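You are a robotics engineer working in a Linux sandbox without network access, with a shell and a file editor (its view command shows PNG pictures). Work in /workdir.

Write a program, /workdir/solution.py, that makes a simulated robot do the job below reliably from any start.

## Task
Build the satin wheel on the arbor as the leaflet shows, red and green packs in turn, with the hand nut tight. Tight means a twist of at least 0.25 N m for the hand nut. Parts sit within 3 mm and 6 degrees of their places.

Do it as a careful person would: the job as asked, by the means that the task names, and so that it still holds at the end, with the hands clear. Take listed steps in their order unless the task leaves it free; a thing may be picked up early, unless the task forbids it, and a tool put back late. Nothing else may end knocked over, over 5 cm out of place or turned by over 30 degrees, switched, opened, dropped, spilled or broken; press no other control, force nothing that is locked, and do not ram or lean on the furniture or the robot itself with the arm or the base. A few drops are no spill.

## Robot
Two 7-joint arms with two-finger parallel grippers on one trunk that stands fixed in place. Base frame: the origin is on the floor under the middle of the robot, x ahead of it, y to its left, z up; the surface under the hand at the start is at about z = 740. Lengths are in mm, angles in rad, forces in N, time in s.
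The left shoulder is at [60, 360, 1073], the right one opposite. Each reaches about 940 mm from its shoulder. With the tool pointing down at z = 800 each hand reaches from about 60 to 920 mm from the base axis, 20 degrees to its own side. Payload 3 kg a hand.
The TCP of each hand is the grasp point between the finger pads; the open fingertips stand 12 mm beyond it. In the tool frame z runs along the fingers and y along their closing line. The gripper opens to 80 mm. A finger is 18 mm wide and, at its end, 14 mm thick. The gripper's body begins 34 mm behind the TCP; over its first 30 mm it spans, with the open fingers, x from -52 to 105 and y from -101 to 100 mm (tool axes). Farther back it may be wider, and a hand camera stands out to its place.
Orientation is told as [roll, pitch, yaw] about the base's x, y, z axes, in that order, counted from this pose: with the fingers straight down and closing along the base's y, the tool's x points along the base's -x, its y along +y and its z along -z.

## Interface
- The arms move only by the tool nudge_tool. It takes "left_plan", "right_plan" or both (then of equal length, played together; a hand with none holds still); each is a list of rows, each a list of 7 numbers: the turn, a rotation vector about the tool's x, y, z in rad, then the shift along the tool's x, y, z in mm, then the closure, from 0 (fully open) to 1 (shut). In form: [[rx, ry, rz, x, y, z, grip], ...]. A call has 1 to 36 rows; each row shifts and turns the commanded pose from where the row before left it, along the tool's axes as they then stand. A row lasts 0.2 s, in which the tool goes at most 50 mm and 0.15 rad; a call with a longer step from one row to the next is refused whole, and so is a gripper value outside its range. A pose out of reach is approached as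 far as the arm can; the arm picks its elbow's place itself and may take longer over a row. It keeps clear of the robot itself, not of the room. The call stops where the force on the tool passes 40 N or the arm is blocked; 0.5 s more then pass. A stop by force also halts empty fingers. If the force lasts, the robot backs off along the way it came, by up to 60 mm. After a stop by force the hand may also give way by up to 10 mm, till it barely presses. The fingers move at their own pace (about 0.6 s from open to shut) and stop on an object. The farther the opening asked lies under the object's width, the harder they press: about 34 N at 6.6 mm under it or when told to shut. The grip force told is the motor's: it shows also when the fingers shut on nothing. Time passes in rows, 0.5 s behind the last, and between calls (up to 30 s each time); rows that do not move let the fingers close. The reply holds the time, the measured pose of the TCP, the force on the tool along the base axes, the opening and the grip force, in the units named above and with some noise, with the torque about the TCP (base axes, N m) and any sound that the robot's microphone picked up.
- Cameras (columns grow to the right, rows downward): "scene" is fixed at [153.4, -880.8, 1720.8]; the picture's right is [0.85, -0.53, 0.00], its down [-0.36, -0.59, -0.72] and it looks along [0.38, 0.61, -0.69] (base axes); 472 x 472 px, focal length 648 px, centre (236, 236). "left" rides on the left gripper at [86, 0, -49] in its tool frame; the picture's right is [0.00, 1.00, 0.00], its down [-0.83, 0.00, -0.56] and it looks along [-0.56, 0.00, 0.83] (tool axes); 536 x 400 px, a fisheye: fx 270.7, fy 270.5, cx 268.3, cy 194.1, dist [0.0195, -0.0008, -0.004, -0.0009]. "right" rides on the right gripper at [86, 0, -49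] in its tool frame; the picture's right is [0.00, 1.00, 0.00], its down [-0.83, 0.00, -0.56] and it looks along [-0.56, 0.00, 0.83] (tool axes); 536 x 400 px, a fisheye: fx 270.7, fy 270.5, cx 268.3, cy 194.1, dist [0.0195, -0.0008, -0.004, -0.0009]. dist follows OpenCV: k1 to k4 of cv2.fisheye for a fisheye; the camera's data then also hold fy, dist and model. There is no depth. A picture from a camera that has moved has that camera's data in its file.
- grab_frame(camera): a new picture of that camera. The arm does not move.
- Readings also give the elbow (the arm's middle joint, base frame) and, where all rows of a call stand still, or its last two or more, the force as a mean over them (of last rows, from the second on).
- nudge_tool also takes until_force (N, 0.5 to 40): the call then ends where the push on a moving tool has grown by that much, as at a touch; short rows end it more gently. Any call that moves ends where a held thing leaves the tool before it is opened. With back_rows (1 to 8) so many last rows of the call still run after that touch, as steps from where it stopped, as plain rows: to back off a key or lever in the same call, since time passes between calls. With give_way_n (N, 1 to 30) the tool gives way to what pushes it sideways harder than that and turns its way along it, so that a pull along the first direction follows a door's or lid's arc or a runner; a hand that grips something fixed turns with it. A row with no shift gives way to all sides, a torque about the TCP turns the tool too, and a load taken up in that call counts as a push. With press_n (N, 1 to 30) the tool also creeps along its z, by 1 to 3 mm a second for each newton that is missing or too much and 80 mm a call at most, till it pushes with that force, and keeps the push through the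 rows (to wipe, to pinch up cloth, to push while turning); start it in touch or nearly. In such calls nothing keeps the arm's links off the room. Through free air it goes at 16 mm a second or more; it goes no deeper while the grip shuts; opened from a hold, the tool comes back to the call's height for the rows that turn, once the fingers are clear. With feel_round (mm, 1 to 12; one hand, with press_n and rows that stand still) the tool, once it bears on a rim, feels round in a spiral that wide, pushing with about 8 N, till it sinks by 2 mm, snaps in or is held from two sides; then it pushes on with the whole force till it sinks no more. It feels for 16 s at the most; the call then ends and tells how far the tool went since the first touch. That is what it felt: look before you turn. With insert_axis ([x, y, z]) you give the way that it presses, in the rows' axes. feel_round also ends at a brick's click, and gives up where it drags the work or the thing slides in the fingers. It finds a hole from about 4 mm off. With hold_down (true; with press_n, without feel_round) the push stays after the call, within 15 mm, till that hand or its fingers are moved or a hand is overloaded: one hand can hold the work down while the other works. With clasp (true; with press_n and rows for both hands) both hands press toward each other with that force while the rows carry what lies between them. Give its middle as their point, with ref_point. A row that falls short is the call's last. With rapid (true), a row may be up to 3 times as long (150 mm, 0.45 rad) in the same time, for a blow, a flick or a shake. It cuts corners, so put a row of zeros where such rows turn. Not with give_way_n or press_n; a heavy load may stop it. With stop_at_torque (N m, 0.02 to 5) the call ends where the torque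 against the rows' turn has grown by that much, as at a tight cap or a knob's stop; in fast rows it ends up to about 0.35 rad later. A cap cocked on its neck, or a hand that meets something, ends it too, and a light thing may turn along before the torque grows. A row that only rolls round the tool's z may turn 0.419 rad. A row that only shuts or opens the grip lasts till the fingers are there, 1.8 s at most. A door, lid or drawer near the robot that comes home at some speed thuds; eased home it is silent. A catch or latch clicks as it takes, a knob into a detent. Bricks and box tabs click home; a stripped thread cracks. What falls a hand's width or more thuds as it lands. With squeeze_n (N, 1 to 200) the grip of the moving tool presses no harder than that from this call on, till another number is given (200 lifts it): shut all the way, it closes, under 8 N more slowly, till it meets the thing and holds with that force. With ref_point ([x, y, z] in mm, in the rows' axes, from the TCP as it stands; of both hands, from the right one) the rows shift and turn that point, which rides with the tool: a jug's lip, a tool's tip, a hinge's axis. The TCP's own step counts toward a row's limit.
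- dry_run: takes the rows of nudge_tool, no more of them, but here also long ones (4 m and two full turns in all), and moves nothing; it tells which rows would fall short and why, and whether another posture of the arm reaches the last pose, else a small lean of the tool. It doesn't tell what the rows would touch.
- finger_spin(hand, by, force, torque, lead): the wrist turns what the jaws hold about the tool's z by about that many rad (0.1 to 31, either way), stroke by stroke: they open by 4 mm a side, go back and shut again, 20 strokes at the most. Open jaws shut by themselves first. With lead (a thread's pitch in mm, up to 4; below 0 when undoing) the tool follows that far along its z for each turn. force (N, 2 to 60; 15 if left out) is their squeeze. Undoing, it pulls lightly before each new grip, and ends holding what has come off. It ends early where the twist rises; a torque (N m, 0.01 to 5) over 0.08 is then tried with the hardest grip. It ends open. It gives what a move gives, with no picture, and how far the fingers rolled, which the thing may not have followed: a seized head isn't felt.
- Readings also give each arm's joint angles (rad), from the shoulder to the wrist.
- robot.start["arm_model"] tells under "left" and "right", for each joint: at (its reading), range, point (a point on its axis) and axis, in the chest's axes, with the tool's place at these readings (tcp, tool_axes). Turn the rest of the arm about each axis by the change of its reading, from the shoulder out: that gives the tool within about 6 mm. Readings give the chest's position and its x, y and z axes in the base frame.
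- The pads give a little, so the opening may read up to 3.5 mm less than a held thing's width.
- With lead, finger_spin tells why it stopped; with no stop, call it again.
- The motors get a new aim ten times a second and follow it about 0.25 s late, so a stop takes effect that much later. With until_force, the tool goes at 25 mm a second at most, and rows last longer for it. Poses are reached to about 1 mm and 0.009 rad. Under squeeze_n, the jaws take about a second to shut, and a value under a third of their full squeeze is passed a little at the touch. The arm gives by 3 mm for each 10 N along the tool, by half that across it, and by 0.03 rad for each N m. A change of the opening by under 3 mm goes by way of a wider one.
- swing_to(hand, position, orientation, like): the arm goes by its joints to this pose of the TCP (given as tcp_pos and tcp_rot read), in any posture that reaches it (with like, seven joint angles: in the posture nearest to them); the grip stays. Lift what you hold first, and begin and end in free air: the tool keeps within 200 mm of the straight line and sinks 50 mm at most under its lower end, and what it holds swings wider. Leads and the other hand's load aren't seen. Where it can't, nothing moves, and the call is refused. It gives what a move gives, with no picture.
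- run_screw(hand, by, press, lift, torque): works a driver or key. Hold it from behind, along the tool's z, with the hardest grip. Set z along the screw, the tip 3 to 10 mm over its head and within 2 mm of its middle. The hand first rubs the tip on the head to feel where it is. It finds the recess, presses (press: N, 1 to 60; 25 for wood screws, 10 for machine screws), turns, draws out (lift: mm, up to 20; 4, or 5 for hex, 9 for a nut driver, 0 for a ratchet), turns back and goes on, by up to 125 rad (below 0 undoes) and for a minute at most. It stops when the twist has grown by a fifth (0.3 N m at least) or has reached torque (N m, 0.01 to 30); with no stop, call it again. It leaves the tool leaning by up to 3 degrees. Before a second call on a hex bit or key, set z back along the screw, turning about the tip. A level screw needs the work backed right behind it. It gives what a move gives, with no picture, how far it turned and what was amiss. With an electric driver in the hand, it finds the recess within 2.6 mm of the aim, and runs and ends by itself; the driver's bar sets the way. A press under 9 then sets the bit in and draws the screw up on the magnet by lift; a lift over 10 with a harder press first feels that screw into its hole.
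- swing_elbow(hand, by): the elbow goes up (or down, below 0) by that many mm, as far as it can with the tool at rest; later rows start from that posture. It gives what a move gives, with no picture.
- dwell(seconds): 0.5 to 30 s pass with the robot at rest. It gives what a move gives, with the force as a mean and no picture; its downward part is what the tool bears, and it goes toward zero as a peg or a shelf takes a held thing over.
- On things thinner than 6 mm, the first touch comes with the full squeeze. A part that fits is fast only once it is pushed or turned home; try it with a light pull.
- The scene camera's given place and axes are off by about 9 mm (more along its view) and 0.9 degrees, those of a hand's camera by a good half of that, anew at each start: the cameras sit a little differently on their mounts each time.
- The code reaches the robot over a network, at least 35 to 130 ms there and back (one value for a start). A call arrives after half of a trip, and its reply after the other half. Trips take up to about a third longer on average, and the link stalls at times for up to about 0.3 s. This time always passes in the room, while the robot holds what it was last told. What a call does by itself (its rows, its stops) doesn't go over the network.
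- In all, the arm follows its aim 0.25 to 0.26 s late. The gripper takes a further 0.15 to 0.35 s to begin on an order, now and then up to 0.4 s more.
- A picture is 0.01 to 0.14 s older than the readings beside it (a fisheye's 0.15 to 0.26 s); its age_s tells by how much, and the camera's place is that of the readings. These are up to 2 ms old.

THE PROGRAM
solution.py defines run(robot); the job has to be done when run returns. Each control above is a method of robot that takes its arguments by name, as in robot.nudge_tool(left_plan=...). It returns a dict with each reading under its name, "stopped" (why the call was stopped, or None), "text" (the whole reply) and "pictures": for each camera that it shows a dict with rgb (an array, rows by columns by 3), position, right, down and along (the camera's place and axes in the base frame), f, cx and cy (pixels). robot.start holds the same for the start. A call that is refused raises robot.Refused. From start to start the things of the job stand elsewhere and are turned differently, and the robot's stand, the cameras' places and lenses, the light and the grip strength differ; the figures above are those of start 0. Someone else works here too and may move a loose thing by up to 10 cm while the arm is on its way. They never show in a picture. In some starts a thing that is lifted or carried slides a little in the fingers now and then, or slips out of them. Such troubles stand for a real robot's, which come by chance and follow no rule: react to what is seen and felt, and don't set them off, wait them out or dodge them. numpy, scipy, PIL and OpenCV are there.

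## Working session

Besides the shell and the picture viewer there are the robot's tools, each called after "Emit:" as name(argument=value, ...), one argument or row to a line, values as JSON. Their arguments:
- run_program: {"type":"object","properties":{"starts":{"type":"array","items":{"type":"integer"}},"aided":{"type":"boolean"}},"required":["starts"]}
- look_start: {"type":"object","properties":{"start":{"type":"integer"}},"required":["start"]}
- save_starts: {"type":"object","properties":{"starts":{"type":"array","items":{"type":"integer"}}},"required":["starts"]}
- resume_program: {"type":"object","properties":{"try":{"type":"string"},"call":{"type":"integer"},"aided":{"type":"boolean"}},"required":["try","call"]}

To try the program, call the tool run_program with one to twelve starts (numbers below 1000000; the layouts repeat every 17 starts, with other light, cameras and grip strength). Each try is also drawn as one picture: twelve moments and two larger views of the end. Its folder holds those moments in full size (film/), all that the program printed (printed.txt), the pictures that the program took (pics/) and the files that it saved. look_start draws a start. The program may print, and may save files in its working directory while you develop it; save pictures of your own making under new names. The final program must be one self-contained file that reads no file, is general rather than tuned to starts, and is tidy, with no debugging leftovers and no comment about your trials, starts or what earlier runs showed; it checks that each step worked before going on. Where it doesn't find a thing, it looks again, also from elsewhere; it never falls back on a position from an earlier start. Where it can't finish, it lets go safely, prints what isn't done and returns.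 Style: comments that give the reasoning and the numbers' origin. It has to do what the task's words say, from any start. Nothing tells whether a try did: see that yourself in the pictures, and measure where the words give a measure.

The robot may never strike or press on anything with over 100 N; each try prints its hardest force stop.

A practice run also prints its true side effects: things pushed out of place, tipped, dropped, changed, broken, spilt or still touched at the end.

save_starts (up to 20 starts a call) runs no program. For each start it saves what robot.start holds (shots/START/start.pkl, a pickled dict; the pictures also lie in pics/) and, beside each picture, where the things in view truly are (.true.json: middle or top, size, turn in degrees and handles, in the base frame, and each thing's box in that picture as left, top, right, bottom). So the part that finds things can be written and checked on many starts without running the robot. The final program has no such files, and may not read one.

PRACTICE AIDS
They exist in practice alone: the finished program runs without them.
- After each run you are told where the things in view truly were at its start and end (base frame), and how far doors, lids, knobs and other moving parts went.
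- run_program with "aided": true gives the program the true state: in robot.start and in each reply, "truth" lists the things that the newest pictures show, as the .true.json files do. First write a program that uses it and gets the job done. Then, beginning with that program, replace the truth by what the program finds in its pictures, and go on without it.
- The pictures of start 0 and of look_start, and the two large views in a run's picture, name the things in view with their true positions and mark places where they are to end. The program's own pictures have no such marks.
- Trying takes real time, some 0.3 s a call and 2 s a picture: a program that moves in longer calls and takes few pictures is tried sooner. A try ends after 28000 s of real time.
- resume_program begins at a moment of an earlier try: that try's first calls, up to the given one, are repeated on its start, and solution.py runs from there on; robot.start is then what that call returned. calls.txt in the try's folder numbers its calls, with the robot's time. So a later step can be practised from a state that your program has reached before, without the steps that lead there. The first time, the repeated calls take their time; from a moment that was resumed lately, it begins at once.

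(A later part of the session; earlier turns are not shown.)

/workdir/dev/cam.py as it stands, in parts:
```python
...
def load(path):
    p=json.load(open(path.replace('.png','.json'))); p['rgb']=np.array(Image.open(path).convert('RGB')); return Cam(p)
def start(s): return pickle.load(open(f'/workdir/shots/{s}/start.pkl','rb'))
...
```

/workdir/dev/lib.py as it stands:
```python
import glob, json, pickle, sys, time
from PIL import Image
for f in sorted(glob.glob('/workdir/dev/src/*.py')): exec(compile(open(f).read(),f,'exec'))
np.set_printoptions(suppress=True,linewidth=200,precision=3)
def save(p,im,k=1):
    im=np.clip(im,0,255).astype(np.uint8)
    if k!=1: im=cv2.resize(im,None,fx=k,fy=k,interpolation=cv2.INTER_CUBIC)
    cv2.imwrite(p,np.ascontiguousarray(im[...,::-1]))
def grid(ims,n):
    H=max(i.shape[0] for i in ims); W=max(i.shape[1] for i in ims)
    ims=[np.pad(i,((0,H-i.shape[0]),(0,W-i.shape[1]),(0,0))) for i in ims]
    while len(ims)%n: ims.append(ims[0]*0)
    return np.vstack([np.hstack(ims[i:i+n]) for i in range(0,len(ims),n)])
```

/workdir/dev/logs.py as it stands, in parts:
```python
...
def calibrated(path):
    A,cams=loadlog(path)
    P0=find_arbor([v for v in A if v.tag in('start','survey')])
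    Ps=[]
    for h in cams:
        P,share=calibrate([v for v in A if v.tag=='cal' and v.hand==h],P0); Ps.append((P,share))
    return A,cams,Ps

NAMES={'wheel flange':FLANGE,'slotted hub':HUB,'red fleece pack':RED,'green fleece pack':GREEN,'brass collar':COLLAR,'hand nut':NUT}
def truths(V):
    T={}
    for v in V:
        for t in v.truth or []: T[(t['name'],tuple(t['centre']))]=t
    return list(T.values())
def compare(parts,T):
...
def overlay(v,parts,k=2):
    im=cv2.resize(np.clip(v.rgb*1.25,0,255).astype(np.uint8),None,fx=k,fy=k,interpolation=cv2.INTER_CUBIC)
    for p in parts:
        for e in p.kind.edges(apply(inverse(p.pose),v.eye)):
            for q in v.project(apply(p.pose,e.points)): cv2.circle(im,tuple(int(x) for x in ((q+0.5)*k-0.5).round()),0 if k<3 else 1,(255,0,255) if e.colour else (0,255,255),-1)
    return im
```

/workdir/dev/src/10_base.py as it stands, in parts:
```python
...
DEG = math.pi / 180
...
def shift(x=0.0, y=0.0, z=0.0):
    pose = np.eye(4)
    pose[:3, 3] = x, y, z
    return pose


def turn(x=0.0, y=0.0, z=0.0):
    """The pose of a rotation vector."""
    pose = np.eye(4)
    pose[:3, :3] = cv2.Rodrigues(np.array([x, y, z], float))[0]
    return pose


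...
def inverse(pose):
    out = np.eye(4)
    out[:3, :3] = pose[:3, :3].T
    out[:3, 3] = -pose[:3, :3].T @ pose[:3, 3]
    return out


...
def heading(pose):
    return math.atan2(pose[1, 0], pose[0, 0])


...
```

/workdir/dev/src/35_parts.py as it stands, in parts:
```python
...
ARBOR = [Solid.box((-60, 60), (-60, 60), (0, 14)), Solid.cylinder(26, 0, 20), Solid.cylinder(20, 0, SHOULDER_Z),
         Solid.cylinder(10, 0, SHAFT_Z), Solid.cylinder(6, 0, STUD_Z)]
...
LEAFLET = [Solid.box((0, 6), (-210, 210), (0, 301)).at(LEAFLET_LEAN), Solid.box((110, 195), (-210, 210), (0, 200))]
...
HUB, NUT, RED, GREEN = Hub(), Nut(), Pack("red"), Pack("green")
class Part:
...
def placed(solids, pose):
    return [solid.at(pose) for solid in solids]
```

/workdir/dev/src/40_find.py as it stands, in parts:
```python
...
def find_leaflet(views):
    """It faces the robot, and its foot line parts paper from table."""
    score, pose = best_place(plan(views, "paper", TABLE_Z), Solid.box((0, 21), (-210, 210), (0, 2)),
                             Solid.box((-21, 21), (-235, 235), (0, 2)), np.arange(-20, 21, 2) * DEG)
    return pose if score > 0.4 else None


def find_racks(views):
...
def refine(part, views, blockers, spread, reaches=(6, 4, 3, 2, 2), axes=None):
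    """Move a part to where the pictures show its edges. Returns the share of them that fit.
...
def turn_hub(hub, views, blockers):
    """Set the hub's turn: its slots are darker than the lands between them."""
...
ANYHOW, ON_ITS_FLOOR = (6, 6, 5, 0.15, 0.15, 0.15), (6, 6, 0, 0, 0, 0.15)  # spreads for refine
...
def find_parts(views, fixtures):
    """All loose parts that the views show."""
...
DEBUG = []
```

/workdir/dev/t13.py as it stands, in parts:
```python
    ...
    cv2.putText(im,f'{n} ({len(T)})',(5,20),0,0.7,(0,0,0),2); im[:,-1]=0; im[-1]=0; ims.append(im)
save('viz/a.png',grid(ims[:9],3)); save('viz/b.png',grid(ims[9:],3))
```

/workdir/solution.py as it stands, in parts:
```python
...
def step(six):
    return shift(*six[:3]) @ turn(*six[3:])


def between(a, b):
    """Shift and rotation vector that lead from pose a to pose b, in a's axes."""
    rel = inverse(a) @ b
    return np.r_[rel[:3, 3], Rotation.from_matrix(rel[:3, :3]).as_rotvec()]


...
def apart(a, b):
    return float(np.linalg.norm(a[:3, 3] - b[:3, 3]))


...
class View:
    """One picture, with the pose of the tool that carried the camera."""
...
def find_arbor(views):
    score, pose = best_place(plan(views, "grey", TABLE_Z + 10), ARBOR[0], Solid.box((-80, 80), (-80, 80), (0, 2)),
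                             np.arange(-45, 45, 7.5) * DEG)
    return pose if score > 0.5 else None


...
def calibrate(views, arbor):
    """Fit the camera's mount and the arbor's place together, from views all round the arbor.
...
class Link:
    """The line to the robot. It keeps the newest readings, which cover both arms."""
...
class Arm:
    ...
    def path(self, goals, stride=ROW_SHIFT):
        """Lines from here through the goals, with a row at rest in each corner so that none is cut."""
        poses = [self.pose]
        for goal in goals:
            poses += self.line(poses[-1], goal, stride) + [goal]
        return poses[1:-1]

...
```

Emit:
run_program(
  starts=[1,12,13,15],
  aided=true,
)

```text
start 1: the program crashed; ended at 57 s after 44 calls; force stops 0; side effects: none; picture: runs/009_start1/film.png
truly, at the start (base frame, mm): wheel flange middle [737.0, -119.0, 745.0], turned 109.0 degrees; wheel flange middle [611.0, 100.0, 745.0], turned 11.0 degrees; slotted hub middle [806.0, 157.0, 760.0], turned 69.0 degrees; red fleece pack middle [759.0, 416.0, 768.0], turned -43.0 degrees; red fleece pack middle [611.0, 190.0, 760.0], turned -116.0 degrees; red fleece pack middle [892.0, 330.0, 760.0], turned -7.0 degrees; red fleece pack middle [673.0, 12.0, 760.0], turned 73.0 degrees; green fleece pack middle [640.0, -180.0, 760.0], turned -172.0 degrees; green fleece pack middle [845.0, -311.0, 760.0], turned 32.0 degrees; green fleece pack middle [654.0, -434.0, 760.0], turned 50.0 degrees; green fleece pack middle [875.0, -190.0, 760.0], turned 40.0 degrees; brass collar middle [725.0, 141.0, 746.0], turned 7.0 degrees; hand nut middle [610.0, -48.0, 753.0], turned 31.0 degrees; pack rack middle [735.0, -280.0, 748.0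], turned -90.0 degrees
truly, at the end (base frame, mm): wheel flange middle [737.0, -119.0, 745.0], turned 109.0 degrees; wheel flange middle [611.0, 100.0, 745.0], turned 11.0 degrees; slotted hub middle [806.0, 157.0, 760.0], turned 69.0 degrees; red fleece pack middle [759.0, 416.0, 768.0], turned -43.0 degrees; red fleece pack middle [611.0, 190.0, 760.0], turned -116.0 degrees; red fleece pack middle [892.0, 330.0, 760.0], turned -7.0 degrees; red fleece pack middle [673.0, 12.0, 760.0], turned 73.0 degrees; green fleece pack middle [640.0, -180.0, 760.0], turned -172.0 degrees; green fleece pack middle [845.0, -311.0, 760.0], turned 32.0 degrees; green fleece pack middle [654.0, -434.0, 760.0], turned 50.0 degrees; green fleece pack middle [875.0, -190.0, 760.0], turned 40.0 degrees; brass collar middle [725.0, 141.0, 746.0], turned 7.0 degrees; hand nut middle [610.0, -48.0, 753.0], turned 31.0 degrees; leaflet middle [1043.0, -43.0, 873.0], turned -89.0 degrees; pack rack middle [719.0, 330.0, 748.0], turned -88.0 degrees; pack rack middle [735.0, -280.0, 748.0], turned -90.0 degrees
Traceback (most recent call last):
  File "solution.py", line 1348, in run
    job.get_bearings(); job.survey(1)
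    ~~~~~~~~~~~~~~~~^^
  File "solution.py", line 1283, in get_bearings
    close = self.look_round_arbor(arm)
  File "solution.py", line 1267, in look_round_arbor
    self.travel(arm, tool)
    ~~~~~~~~~~~^^^^^^^^^^^
  File "solution.py", line 1228, in travel
    self.route(other, other.rest_pose)
    ~~~~~~~~~~^^^^^^^^^^^^^^^^^^^^^^^^
  File "solution.py", line 1245, in route
    raise Setback(f"the {arm.name} arm has no free way")
<run_path>.Setback: the right arm has no free way

start 12: the program ran to its end; ended at 158 s after 101 calls; force stops 0; side effects: none; picture: runs/009_start12/film.png
truly, at the start (base frame, mm): wheel flange middle [792.0, -55.0, 745.0], turned 131.0 degrees; wheel flange middle [508.0, -189.0, 745.0], turned -163.0 degrees; slotted hub middle [427.0, 62.0, 760.0], turned -109.0 degrees; red fleece pack middle [483.0, 259.0, 748.0], turned -82.0 degrees; red fleece pack middle [842.0, 311.0, 760.0], turned 15.0 degrees; red fleece pack middle [554.0, 509.0, 760.0], turned 110.0 degrees; red fleece pack middle [703.0, 347.0, 760.0], turned 129.0 degrees; green fleece pack middle [481.0, -100.0, 760.0], turned 81.0 degrees; green fleece pack middle [720.0, -103.0, 760.0], turned -93.0 degrees; green fleece pack middle [532.0, -360.0, 760.0], turned -69.0 degrees; green fleece pack middle [592.0, -217.0, 767.0], turned -179.0 degrees; brass collar middle [778.0, -284.0, 746.0], turned 137.0 degrees; hand nut middle [634.0, -75.0, 753.0], turned 173.0 degrees; pack rack middle [553.0, 275.0, 748.0], turned -74.0 degrees; pack rack middle [641.0, -288.0, 748.0], turned -87.0 degrees
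truly, at the end (base frame, mm): wheel flange middle [792.0, -55.0, 745.0], turned 131.0 degrees; wheel flange middle [508.0, -189.0, 745.0], turned -163.0 degrees; slotted hub middle [427.0, 62.0, 760.0], turned -109.0 degrees; red fleece pack middle [483.0, 259.0, 748.0], turned -82.0 degrees; red fleece pack middle [842.0, 311.0, 760.0], turned 15.0 degrees; red fleece pack middle [554.0, 509.0, 760.0], turned 110.0 degrees; red fleece pack middle [703.0, 347.0, 760.0], turned 129.0 degrees; green fleece pack middle [481.0, -100.0, 760.0], turned 81.0 degrees; green fleece pack middle [720.0, -103.0, 760.0], turned -93.0 degrees; green fleece pack middle [532.0, -360.0, 760.0], turned -69.0 degrees; green fleece pack middle [592.0, -217.0, 767.0], turned -179.0 degrees; brass collar middle [778.0, -284.0, 746.0], turned 137.0 degrees; hand nut middle [634.0, -75.0, 753.0], turned 173.0 degrees; pack rack middle [641.0, -288.0, 748.0], turned -87.0 degrees; pack rack middle [553.0, 275.0, 748.0], turned -74.0 degrees
14 217

start 13: the program ran to its end; ended at 160 s after 100 calls; force stops 0; side effects: none; picture: runs/009_start13/film.png
truly, at the start (base frame, mm): wheel flange middle [500.0, 268.0, 745.0], turned 120.0 degrees; wheel flange middle [558.0, -121.0, 745.0], turned 37.0 degrees; slotted hub middle [562.0, 5.0, 760.0], turned 124.0 degrees; red fleece pack middle [639.0, 193.0, 760.0], turned -127.0 degrees; red fleece pack middle [497.0, 454.0, 760.0], turned -94.0 degrees; red fleece pack middle [581.0, 264.0, 760.0], turned -100.0 degrees; red fleece pack middle [776.0, 392.0, 760.0], turned -49.0 degrees; green fleece pack middle [826.0, -4.0, 760.0], turned 14.0 degrees; green fleece pack middle [819.0, -204.0, 760.0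], turned -3.0 degrees; green fleece pack middle [733.0, -57.0, 760.0], turned -18.0 degrees; green fleece pack middle [919.0, -267.0, 760.0], turned 122.0 degrees; brass collar middle [822.0, 181.0, 746.0], turned -117.0 degrees; hand nut middle [738.0, 212.0, 753.0], turned 50.0 degrees; pack rack middle [685.0, 390.0, 748.0], turned -90.0 degrees
truly, at the end (base frame, mm): wheel flange middle [500.0, 268.0, 745.0], turned 120.0 degrees; wheel flange middle [558.0, -121.0, 745.0], turned 37.0 degrees; slotted hub middle [562.0, 5.0, 760.0], turned 124.0 degrees; red fleece pack middle [639.0, 193.0, 760.0], turned -127.0 degrees; red fleece pack middle [497.0, 454.0, 760.0], turned -94.0 degrees; red fleece pack middle [581.0, 264.0, 760.0], turned -100.0 degrees; red fleece pack middle [776.0, 392.0, 760.0], turned -49.0 degrees; green fleece pack middle [826.0, -4.0, 760.0], turned 14.0 degrees; green fleece pack middle [819.0, -204.0, 760.0], turned -3.0 degrees; green fleece pack middle [733.0, -57.0, 760.0], turned -18.0 degrees; green fleece pack middle [919.0, -267.0, 760.0], turned 122.0 degrees; brass collar middle [822.0, 181.0, 746.0], turned -117.0 degrees; hand nut middle [738.0, 212.0, 753.0], turned 50.0 degrees; pack rack middle [685.0, 390.0, 748.0], turned -90.0 degrees; pack rack middle [685.0, -230.0, 748.0], turned -90.0 degrees
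16 213

start 15: the program ran to its end; ended at 154 s after 101 calls; force stops 0; side effects: none; picture: runs/009_start15/film.png
truly, at the start (base frame, mm): wheel flange middle [619.0, 163.0, 745.0], turned 93.0 degrees; wheel flange middle [760.0, -17.0, 745.0], turned -77.0 degrees; slotted hub middle [746.0, 305.0, 760.0], turned -47.0 degrees; red fleece pack middle [753.0, 154.0, 760.0], turned 133.0 degrees; red fleece pack middle [853.0, 357.0, 760.0], turned -56.0 degrees; red fleece pack middle [521.0, 176.0, 760.0], turned -130.0 degrees; red fleece pack middle [529.0, 271.0, 760.0], turned -24.0 degrees; green fleece pack middle [552.0, -186.0, 748.0], turned 100.0 degrees; green fleece pack middle [462.0, -277.0, 760.0], turned -9.0 degrees; green fleece pack middle [716.0, -244.0, 760.0], turned -133.0 degrees; green fleece pack middle [904.0, -299.0, 760.0], turned 120.0 degrees; brass collar middle [469.0, 48.0, 746.0], turned 177.0 degrees; hand nut middle [637.0, -128.0, 753.0], turned 10.0 degrees; pack rack middle [635.0, 340.0, 748.0], turned -90.0 degrees; pack rack middle [623.0, -273.0, 748.0], turned -94.0 degrees
truly, at the end (base frame, mm): wheel flange middle [619.0, 163.0, 745.0], turned 93.0 degrees; wheel flange middle [760.0, -17.0, 745.0], turned -77.0 degrees; slotted hub middle [746.0, 305.0, 760.0], turned -47.0 degrees; red fleece pack middle [753.0, 154.0, 760.0], turned 133.0 degrees; red fleece pack middle [853.0, 357.0, 760.0], turned -56.0 degrees; red fleece pack middle [521.0, 176.0, 760.0], turned -130.0 degrees; red fleece pack middle [529.0, 271.0, 760.0], turned -24.0 degrees; green fleece pack middle [552.0, -186.0, 748.0], turned 100.0 degrees; green fleece pack middle [462.0, -277.0, 760.0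], turned -9.0 degrees; green fleece pack middle [716.0, -244.0, 760.0], turned -133.0 degrees; green fleece pack middle [904.0, -299.0, 760.0], turned 120.0 degrees; brass collar middle [469.0, 48.0, 746.0], turned 177.0 degrees; hand nut middle [637.0, -128.0, 753.0], turned 10.0 degrees; pack rack middle [623.0, -273.0, 748.0], turned -94.0 degrees; pack rack middle [635.0, 340.0, 748.0], turned -90.0 degrees
15 212
```

```bash
cd /workdir; tail -12 runs/009_start1/debug.txt | cut -c1-450; grep -c dry runs/009_start1*/debug.txt; wc -l solution.py; cat >> dev/logs.py <<'EOF'
def read_rec(path):
    out=[]
    with open(path+'/rec.pkl','rb') as f:
        while True:
            try: c,k,r=pickle.load(f)
            except EOFError: return out
            if r.get('pictures'): r['pictures']={h:dict(p,rgb=cv2.imdecode(p['rgb'],1)) for h,p in r['pictures'].items()}
            out.append((c,k,r))
class Replay:
    class Refused(Exception): pass
    def __init__(self,path): self.L=read_rec(path); self.start=self.L[0][2]; self.n=0; self.truths=[self.start.get('truth')]
    def __getattr__(self,control):
        def call(**k):
            self.n+=1; c,_,r=self.L[self.n]; assert c==control,(self.n,c,control)
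            if c=='grab_frame': self.truths.append(r.get('truth'))
            return r
        return call
def all_views(path):
    """every picture of a run as a View (cameras not yet calibrated)"""
    L=read_rec(path); R=type('R',(),dict(start=L[0][2],Refused=Exception))(); link=Link(R); arms={h:Arm(link,h) for h in('left','right')}; V=[]
    for a in arms.values(): v=a.first_view; v.n=0; v.hand=a.name; v.truth=L[0][2].get('truth'); V.append(v)
    for n,(c,k,r) in enumerate(L):
        if c=='grab_frame':
            a=arms[k['camera']]; v=View(r['pictures'][a.name],a.camera,a.pose,a.opening); v.n=n; v.hand=a.name; v.truth=r.get('truth'); V.append(v)
        elif c not in('start','dry_run'): link.readings=r
    return V,arms
def cal_views(path):
    import os
    V,arms=all_views(path); c=path+'/cal.pkl'
    if not os.path.exists(c):
        P0=find_arbor(V[:10]); out={}
        for h,close in (('right',V[10:15]),('left',V[15:20])):
            P,sh=calibrate(close,P0); P,sh2=calibrate(close+[v for v in V[:10] if v.hand==h and apart(v.pose,P)<420],P); out[h]=(arms[h].camera.mount,P,sh,sh2)
        pickle.dump(out,open(c,'wb'))
    out=pickle.load(open(c,'rb'))
    for h in arms: arms[h].camera.mount=out[h][0]
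    return V,arms,out['left'][1]@step(between(out['left'][1],out['right'][1])/2),out
EOF
```

```text
30 nudge r 39.9 21 [748.2, 31.3, 914.7] [0.0, 0.002, -1.056] F [-0.4, -0.1, -0.4] w 80.1  ["right joints allow a turn about the tool's z of: [0.524, -5.411]"]
31 look right
33 nudge r 44.5 19 [730.0, 19.9, 914.9] [-0.003, -0.002, 0.515] F [-0.5, 0.3, -0.2] w 80.1  ["right joints allow a turn about the tool's z of: [2.094, -4.014]"]
34 look right
36 nudge r 47.2 10 [686.6, -4.6, 925.6] [0.004, 0.351, 0.517] F [0.0, -0.8, -0.2] w 80.1  ["right joints allow a turn about the tool's z of: [2.094, -3.84]"]
37 look right
39 nudge r 51.8 19 [748.3, 29.8, 915.6] [0.0, 0.002, 2.084] F [-0.7, 0.4, 0.0] w 80.1  ["right joints allow a turn about the tool's z of: [3.665, -2.269]"]
40 look right
42 nudge r 56.4 19 [751.8, 31.4, 914.5] [0.0, 0.002, -2.627] F [0.0, -0.7, -0.1] w 80.1  ["right joints allow a turn about the tool's z of: [5.236, -0.698]"]
43 look right
44 dry right right hand would fall short: row 1, 2 (row 1: the arm is stretched; short by 44.0 mm and 0.0 rad; another posture of the arm reaches the last pose)
SETBACK the right arm has no free way ['run', 'get_bearings', 'look_round_arbor', 'travel', 'route']
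runs/009_start1/debug.txt:1
runs/009_start12/debug.txt:0
runs/009_start13/debug.txt:0
runs/009_start15/debug.txt:0
1349 solution.py
```

```bash
cd /workdir; cat > dev/t16.py <<'EOF'
exec(open('dev/logs.py').read())
for run in sys.argv[1:]:
    V,arms,P,out=cal_views('runs/'+run); T=truths(V)
    print(run,P[:2,3],heading(P)/DEG,[(o[1][:2,3].round(1),round(o[2],2),round(o[3],2)) for o in out.values()])
    for name,W in (('all',V[:20]),('s0',V[2:10]),('s1',V[20:])):
        t1=time.time(); L=find_leaflet(W); R=find_racks(W); t2=time.time()
        DEBUG.clear(); parts=find_parts(W,placed(ARBOR,P)+(placed(LEAFLET,L) if L is not None else [])); t3=time.time()
        print('  ',name,L is not None and L[:2,3],len(R),compare(parts,T),np.round([t2-t1,t3-t2],1))
        print('     ',' '.join(f"{f[1].kind.name[:3]}{'' if f[1] in parts else '*'}:{f[0]:.2f}" for s,f in DEBUG if f and f[0]>0.35))
EOF
(python3 dev/t16.py 009_start12 009_start13 > /tmp/a.txt 2>&1 & python3 dev/t16.py 009_start15 > /tmp/b.txt 2>&1; wait); cat /tmp/a.txt /tmp/b.txt | sed 's/array//g; s/np.float64//g'
```

```text
009_start12 [669.873  29.988] 0.22393359301848884 [(([669.9,  30. ]), (0.95), (0.94)), (([669.8,  30. ]), (0.95), (0.95))]
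   all [861.  -4.] 2 [('EXTRA', 'hub', ([ 871., -100.,  768.]))] [3.5 6.7]
      red:0.93 red:0.94 red:0.97 red:0.78 gre:0.87 gre:0.81 gre:0.95 gre:0.66 bra:0.88 han:0.94 fla:1.00 fla:1.00 hub:0.95 hub:0.53 hub*:0.46
   s0 [861.  -4.] 2 [('EXTRA', 'hub', ([ 882., -105.,  763.]))] [2.9 3.4]
      red:0.91 red:0.98 red:0.97 red:0.94 gre:0.90 gre:0.88 gre:0.73 gre:0.95 bra:0.98 han:0.91 fla:1.00 fla:1.00 hub:0.94 hub:0.67 hub*:0.45
   s1 [858.  -4.] 2 [('red pack', [842.0, 311.0, 760.0], ([-1.5,  1.3, -0.6]), -10.4, 11.2), ('EXTRA', 'red pack', ([904.,  93., 773.])), ('EXTRA', 'hub', ([688.,  21., 757.])), ('EXTRA', 'hub', ([ 892., -113.,  768.])), ('EXTRA', 'hub', ([907., -72., 768.]))] [3.3 6.3]
      red:0.97 red:0.91 red:0.57 red:0.73 red:0.91 gre:0.96 gre:0.93 gre:0.94 gre:0.60 bra:0.87 fla:1.00 han:0.97 fla:0.91 hub:0.55 hub:0.94 hub:0.60 hub:0.52
009_start13 [720.074  79.881] 0.10127917225861928 [(([720.1,  79.9]), (0.94), (0.93)), (([720.1,  79.9]), (0.94), (0.95))]
   all [912.  32.] 2 [('green pack', [819.0, -204.0, 760.0], ([-1.7, -0.8, -0.5]), 0.3, 0.0), ('EXTRA', 'hand nut', ([936., 127., 762.])), ('EXTRA', 'hub', ([ 554., -120.,  760.])), ('EXTRA', 'hub', ([937., -70., 768.]))] [3.5 5.9]
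      red:0.96 red:0.96 red:0.96 red:0.92 gre:0.89 gre:0.94 gre:0.86 gre:0.76 bra:0.99 bra*:0.98 han:1.00 fla:0.99 fla:0.98 han:0.82 hub:0.94 hub*:0.49 hub:0.51 hub:0.65
   s0 [912.  32.] 2 [('EXTRA', 'hub', ([910., 125., 762.])), ('EXTRA', 'hub', ([936., -62., 768.]))] [2.3 2.5]
      red:0.97 red:0.99 red:0.95 red:0.94 gre:0.87 gre:0.93 gre:0.89 gre:0.91 bra:0.96 han:0.92 fla:1.00 fla:1.00 hub:0.96 hub:0.51 hub:0.71
   s1 [912.  32.] 2 [('MISSING', 'green fleece pack', [919.0, -267.0, 760.0]), ('EXTRA', 'red pack', ([957., 115., 763.])), ('EXTRA', 'hub', ([307., 390., 766.])), ('EXTRA', 'hub', ([934., -64., 770.])), ('EXTRA', 'hub', ([278., 531., 765.]))] [2.3 4.4]
      red:0.90 red:0.91 red:0.96 red:0.73 red:0.73 gre:0.91 gre:0.96 gre:0.77 bra:0.94 fla:1.00 fla:1.00 han:0.93 hub*:0.42 hub*:0.47 hub:0.96 hub*:0.45 hub*:0.49 hub*:0.47 hub:0.50 hub*:0.40 hub:0.59 hub:0.56
009_start15 [670.025  30.006] 0.25112413860061206 [(([670.1,  30. ]), (0.94), (0.93)), (([670.,  30.]), (0.93), (0.92))]
   all [837.  80.] 2 [('red pack', [853.0, 357.0, 760.0], ([-1.3,  1.6, -0.5]), 0.2, 0.0), ('EXTRA', 'hand nut', ([859., 207., 763.])), ('EXTRA', 'hub', ([882., -27., 774.]))] [3.8 7.4]
      red:0.92 red:0.92 red:0.90 red:0.86 gre:0.90 gre:0.95 gre:0.90 gre:0.90 bra:0.93 han:0.88 fla:1.00 fla:0.95 han:0.60 hub:0.92 hub:0.57
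   s0 [837.  83.] 2 [('red pack', [853.0, 357.0, 760.0], ([-1.3,  1.6, -0.5]), 0.2, 0.0)] [3.  4.1]
      red:0.92 red:0.94 red:0.90 red:0.95 gre:0.93 gre:0.97 gre:0.96 gre:0.85 bra:0.93 han:0.92 fla:1.00 fla:0.95 hub:0.93 hub*:0.38
   s1 [834.  83.] 2 [('red pack', [853.0, 357.0, 760.0], ([ 15.1,   2.8, -16.1]), -29.1, 87.9), ('green pack', [904.0, -299.0, 760.0], ([-7.3, -0.7,  7.5]), 0.4, 0.0), ('EXTRA', 'hub', ([875., -29., 770.]))] [3.5 5.3]
      red:0.79 red:0.90 red:0.93 red:0.78 gre:0.82 gre:0.96 gre:0.96 gre:0.94 bra:0.90 fla:0.98 fla:0.92 han:0.92 hub*:0.49 hub:0.93 hub:0.54 hub*:0.45
```

```bash
cd /workdir; cat > dev/t17.py <<'EOF'
exec(open('dev/logs.py').read())
A,cams,Ps=calibrated('runs/008_start0'); P=shift(670,-20,740)
def tp(t): return Part(NAMES[t['name']],shift(*t['centre'])@turn(z=t['yaw']*DEG)@shift(z=-NAMES[t['name']].height/2))
ims=[]
for v in A:
    if not v.tag.startswith(('after','over','hover','spun')): continue
    T=[t for t in v.truth if t['name'] in NAMES]
    key={'flange':'flange','red':'red','green':'green','collar':'collar','nut':'nut','hub':'hub'}
    name=[k for k in key if k in v.tag] or ['nut']
    c=[t for t in T if name[0] in t['name']]
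    if not c: print(v.tag,'not in truth'); continue
    t=min(c,key=lambda t:np.linalg.norm(np.subtract(t['centre'],v.tool[:3,3]-[0,0,0 if 'over' in v.tag else 60])))
    others=[s for u in T if u is not t for s in tp(u).solids]+placed(ARBOR,P)
    p=tp(t); p0=p.pose
    if v.tag.startswith('over'):
        p.pose=v.tool@step([2,0,2,0,0.06,0])@inverse(v.tool)@p0; sh=refine(p,[v],[],(5,0.3,5,0.01,0.15,0.01),(12,8,5,3,2,2),v.tool)
    elif v.tag.startswith('hover'):
        p.pose=shift(2,-2)@p0@turn(z=0.05); sh=refine(p,[v],others,ON_ITS_FLOOR,(12,8,5,3,2,2))
    else:
        p.pose=shift(z=2)@p0; sh=refine(p,[v],[s for s in others if s.half[0]!=10 and s.half[0]!=6] if 0 else others,(0.5,0.5,5,0.02,0.02,0.1),(6,4,3,2,2))
    e=between(p0,p.pose); out=f"{v.tag[:18]:18s} {sh:.2f} {(p.middle-t['centre']).round(1)} {(e[3:]/DEG).round(1)}"
    H=[u for u in T if 'hub' in u['name'] and u['centre'][2]>800 and u is not t]
    if H and name[0] in('red','green'):
        h=tp(H[0]); h.pose=shift(670,-20,795)@turn(z=H[0]['yaw']*DEG); h0=h.pose; bl=[s for u in T if u is not H[0] for s in tp(u).solids]+placed(ARBOR,P)
        g=Part(HUB,h0); turn_hub(g,[v],bl)
        h.pose=h0@turn(z=3*DEG); s2=refine(h,[v],bl,(0.3,0.3,0,0,0,0.1),(6,4,3,2,2))
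        w=Part(HUB,h0@turn(z=20*DEG)); s3=refine(w,[v],bl,(0.3,0.3,0,0,0,0.1),(6,4,3,2,2))
        out+=f" hub {s2:.2f} {between(h0,h.pose)[:2].round(1)} {between(h0,h.pose)[5]/DEG:.1f} fourier {between(h0,g.pose)[5]/DEG:.1f} wrong {s3:.2f}"
    print(out)
    if v.tag in('over red','after green','after flange','over nut','after nut','after collar'): ims.append(overlay(v,[p],1))
save('viz/a.png',grid(ims[-6:],3))
EOF
python3 dev/t17.py
```

```text
hover wheel flange 1.00 [-0.5  0.2 -0. ] [ 0.  -0.   2.6]
over flange        0.88 [ 0.1 -0.2 -0.2] [ 0.5 -0.2  0. ]
after flange       0.83 [-0.2  0.1 -1.1] [ 0.3 -1.1  2.9]
hover slotted hub  0.94 [-0.6  0.3  0. ] [0.  0.  0.5]
over hub           0.99 [-0.6 -0.6  0.5] [-0.6 -0.  -0.2]
after hub          0.98 [-0.  -0.4  0.5] [-0.2  0.2  0.1]
hover red fleece p 0.70 [-0.5  0.2  0. ] [-0. -0.  0.] hub 0.82 [-0.4  0.1] 0.4 fourier 0.0 wrong 0.86
over red           0.72 [ 0.2 -0.5  0.5] [-0.4 -0.2  0.8] hub 0.98 [-0.   0.2] 0.4 fourier 0.0 wrong 0.63
after red          0.62 [-0.2 -0.1  0.5] [-0.2  0.   0.6] hub 1.00 [-0.4  0.4] 0.7 fourier 0.0 wrong 0.67
hover red fleece p 0.72 [-1.3  0.   0. ] [-0.  -0.   0.6] hub 0.68 [-0.4 -0. ] 0.8 fourier -0.4 wrong 0.57
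over red           0.74 [1.2 0.2 0.4] [0.1 0.4 0.1] hub 0.98 [-0.7  0.1] 0.7 fourier 1.4 wrong 0.64
after red          0.67 [ 0.1  0.1 -0.2] [ 0.3 -0.2  0.5] hub 1.00 [0.1 0.4] 0.7 fourier 0.8 wrong 0.69
hover green fleece 0.65 [ 0.4 -0.4  0. ] [-0.  -0.  -0.4] hub 0.96 [0.1 0. ] 3.4 fourier 0.0 wrong 1.00
over green         0.59 [ 0.5 -0.5  0.9] [-0.  -0.7 -0.1] hub 0.94 [ 1.  -0.4] 0.4 fourier -0.1 wrong 0.82
after green        0.55 [ 0.4  0.  -1.2] [ 0.4 -1.7  0.3] hub 0.93 [0.  0.4] 0.4 fourier -0.9 wrong 0.79
hover wheel flange 1.00 [-0.3  0.4 -0. ] [ 0.  -0.   4.2]
over flange        0.64 [ 1.9 -0.9 -1.3] [-1.1  0.7  0. ]
after flange       0.95 [ 0.1 -0.1 -1.1] [ 0.4 -0.3  0.4]
hover brass collar 0.95 [-0.4 -0.2 -0. ] [-0.  -0.   2.8]
over collar        1.00 [ 1.4 -1.9 -1.5] [-0.9 -1.8 -0. ]
after collar       0.97 [-0.4 -0.2 -0.6] [-0.3 -0.4 -3.6]
hover hand nut     0.76 [ 0.4  0.3 -0. ] [-0.  -0.  -0.2]
over nut           0.96 [ 0.8  0.8 -0.4] [-0.6  0.1 -0. ]
spun               0.87 [-0.1 -0.3  0.4] [ 0.2 -0.   0.7]
spun               0.74 [-0.2 -0.3  0.1] [-0.4  0.2  0.3]
spun               0.84 [ 0.1 -0.2 -0. ] [-0.  -0.1 -0.3]
after nut          0.69 [ 0.   0.  -0.4] [-0.1 -0.2 -0.1]
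```

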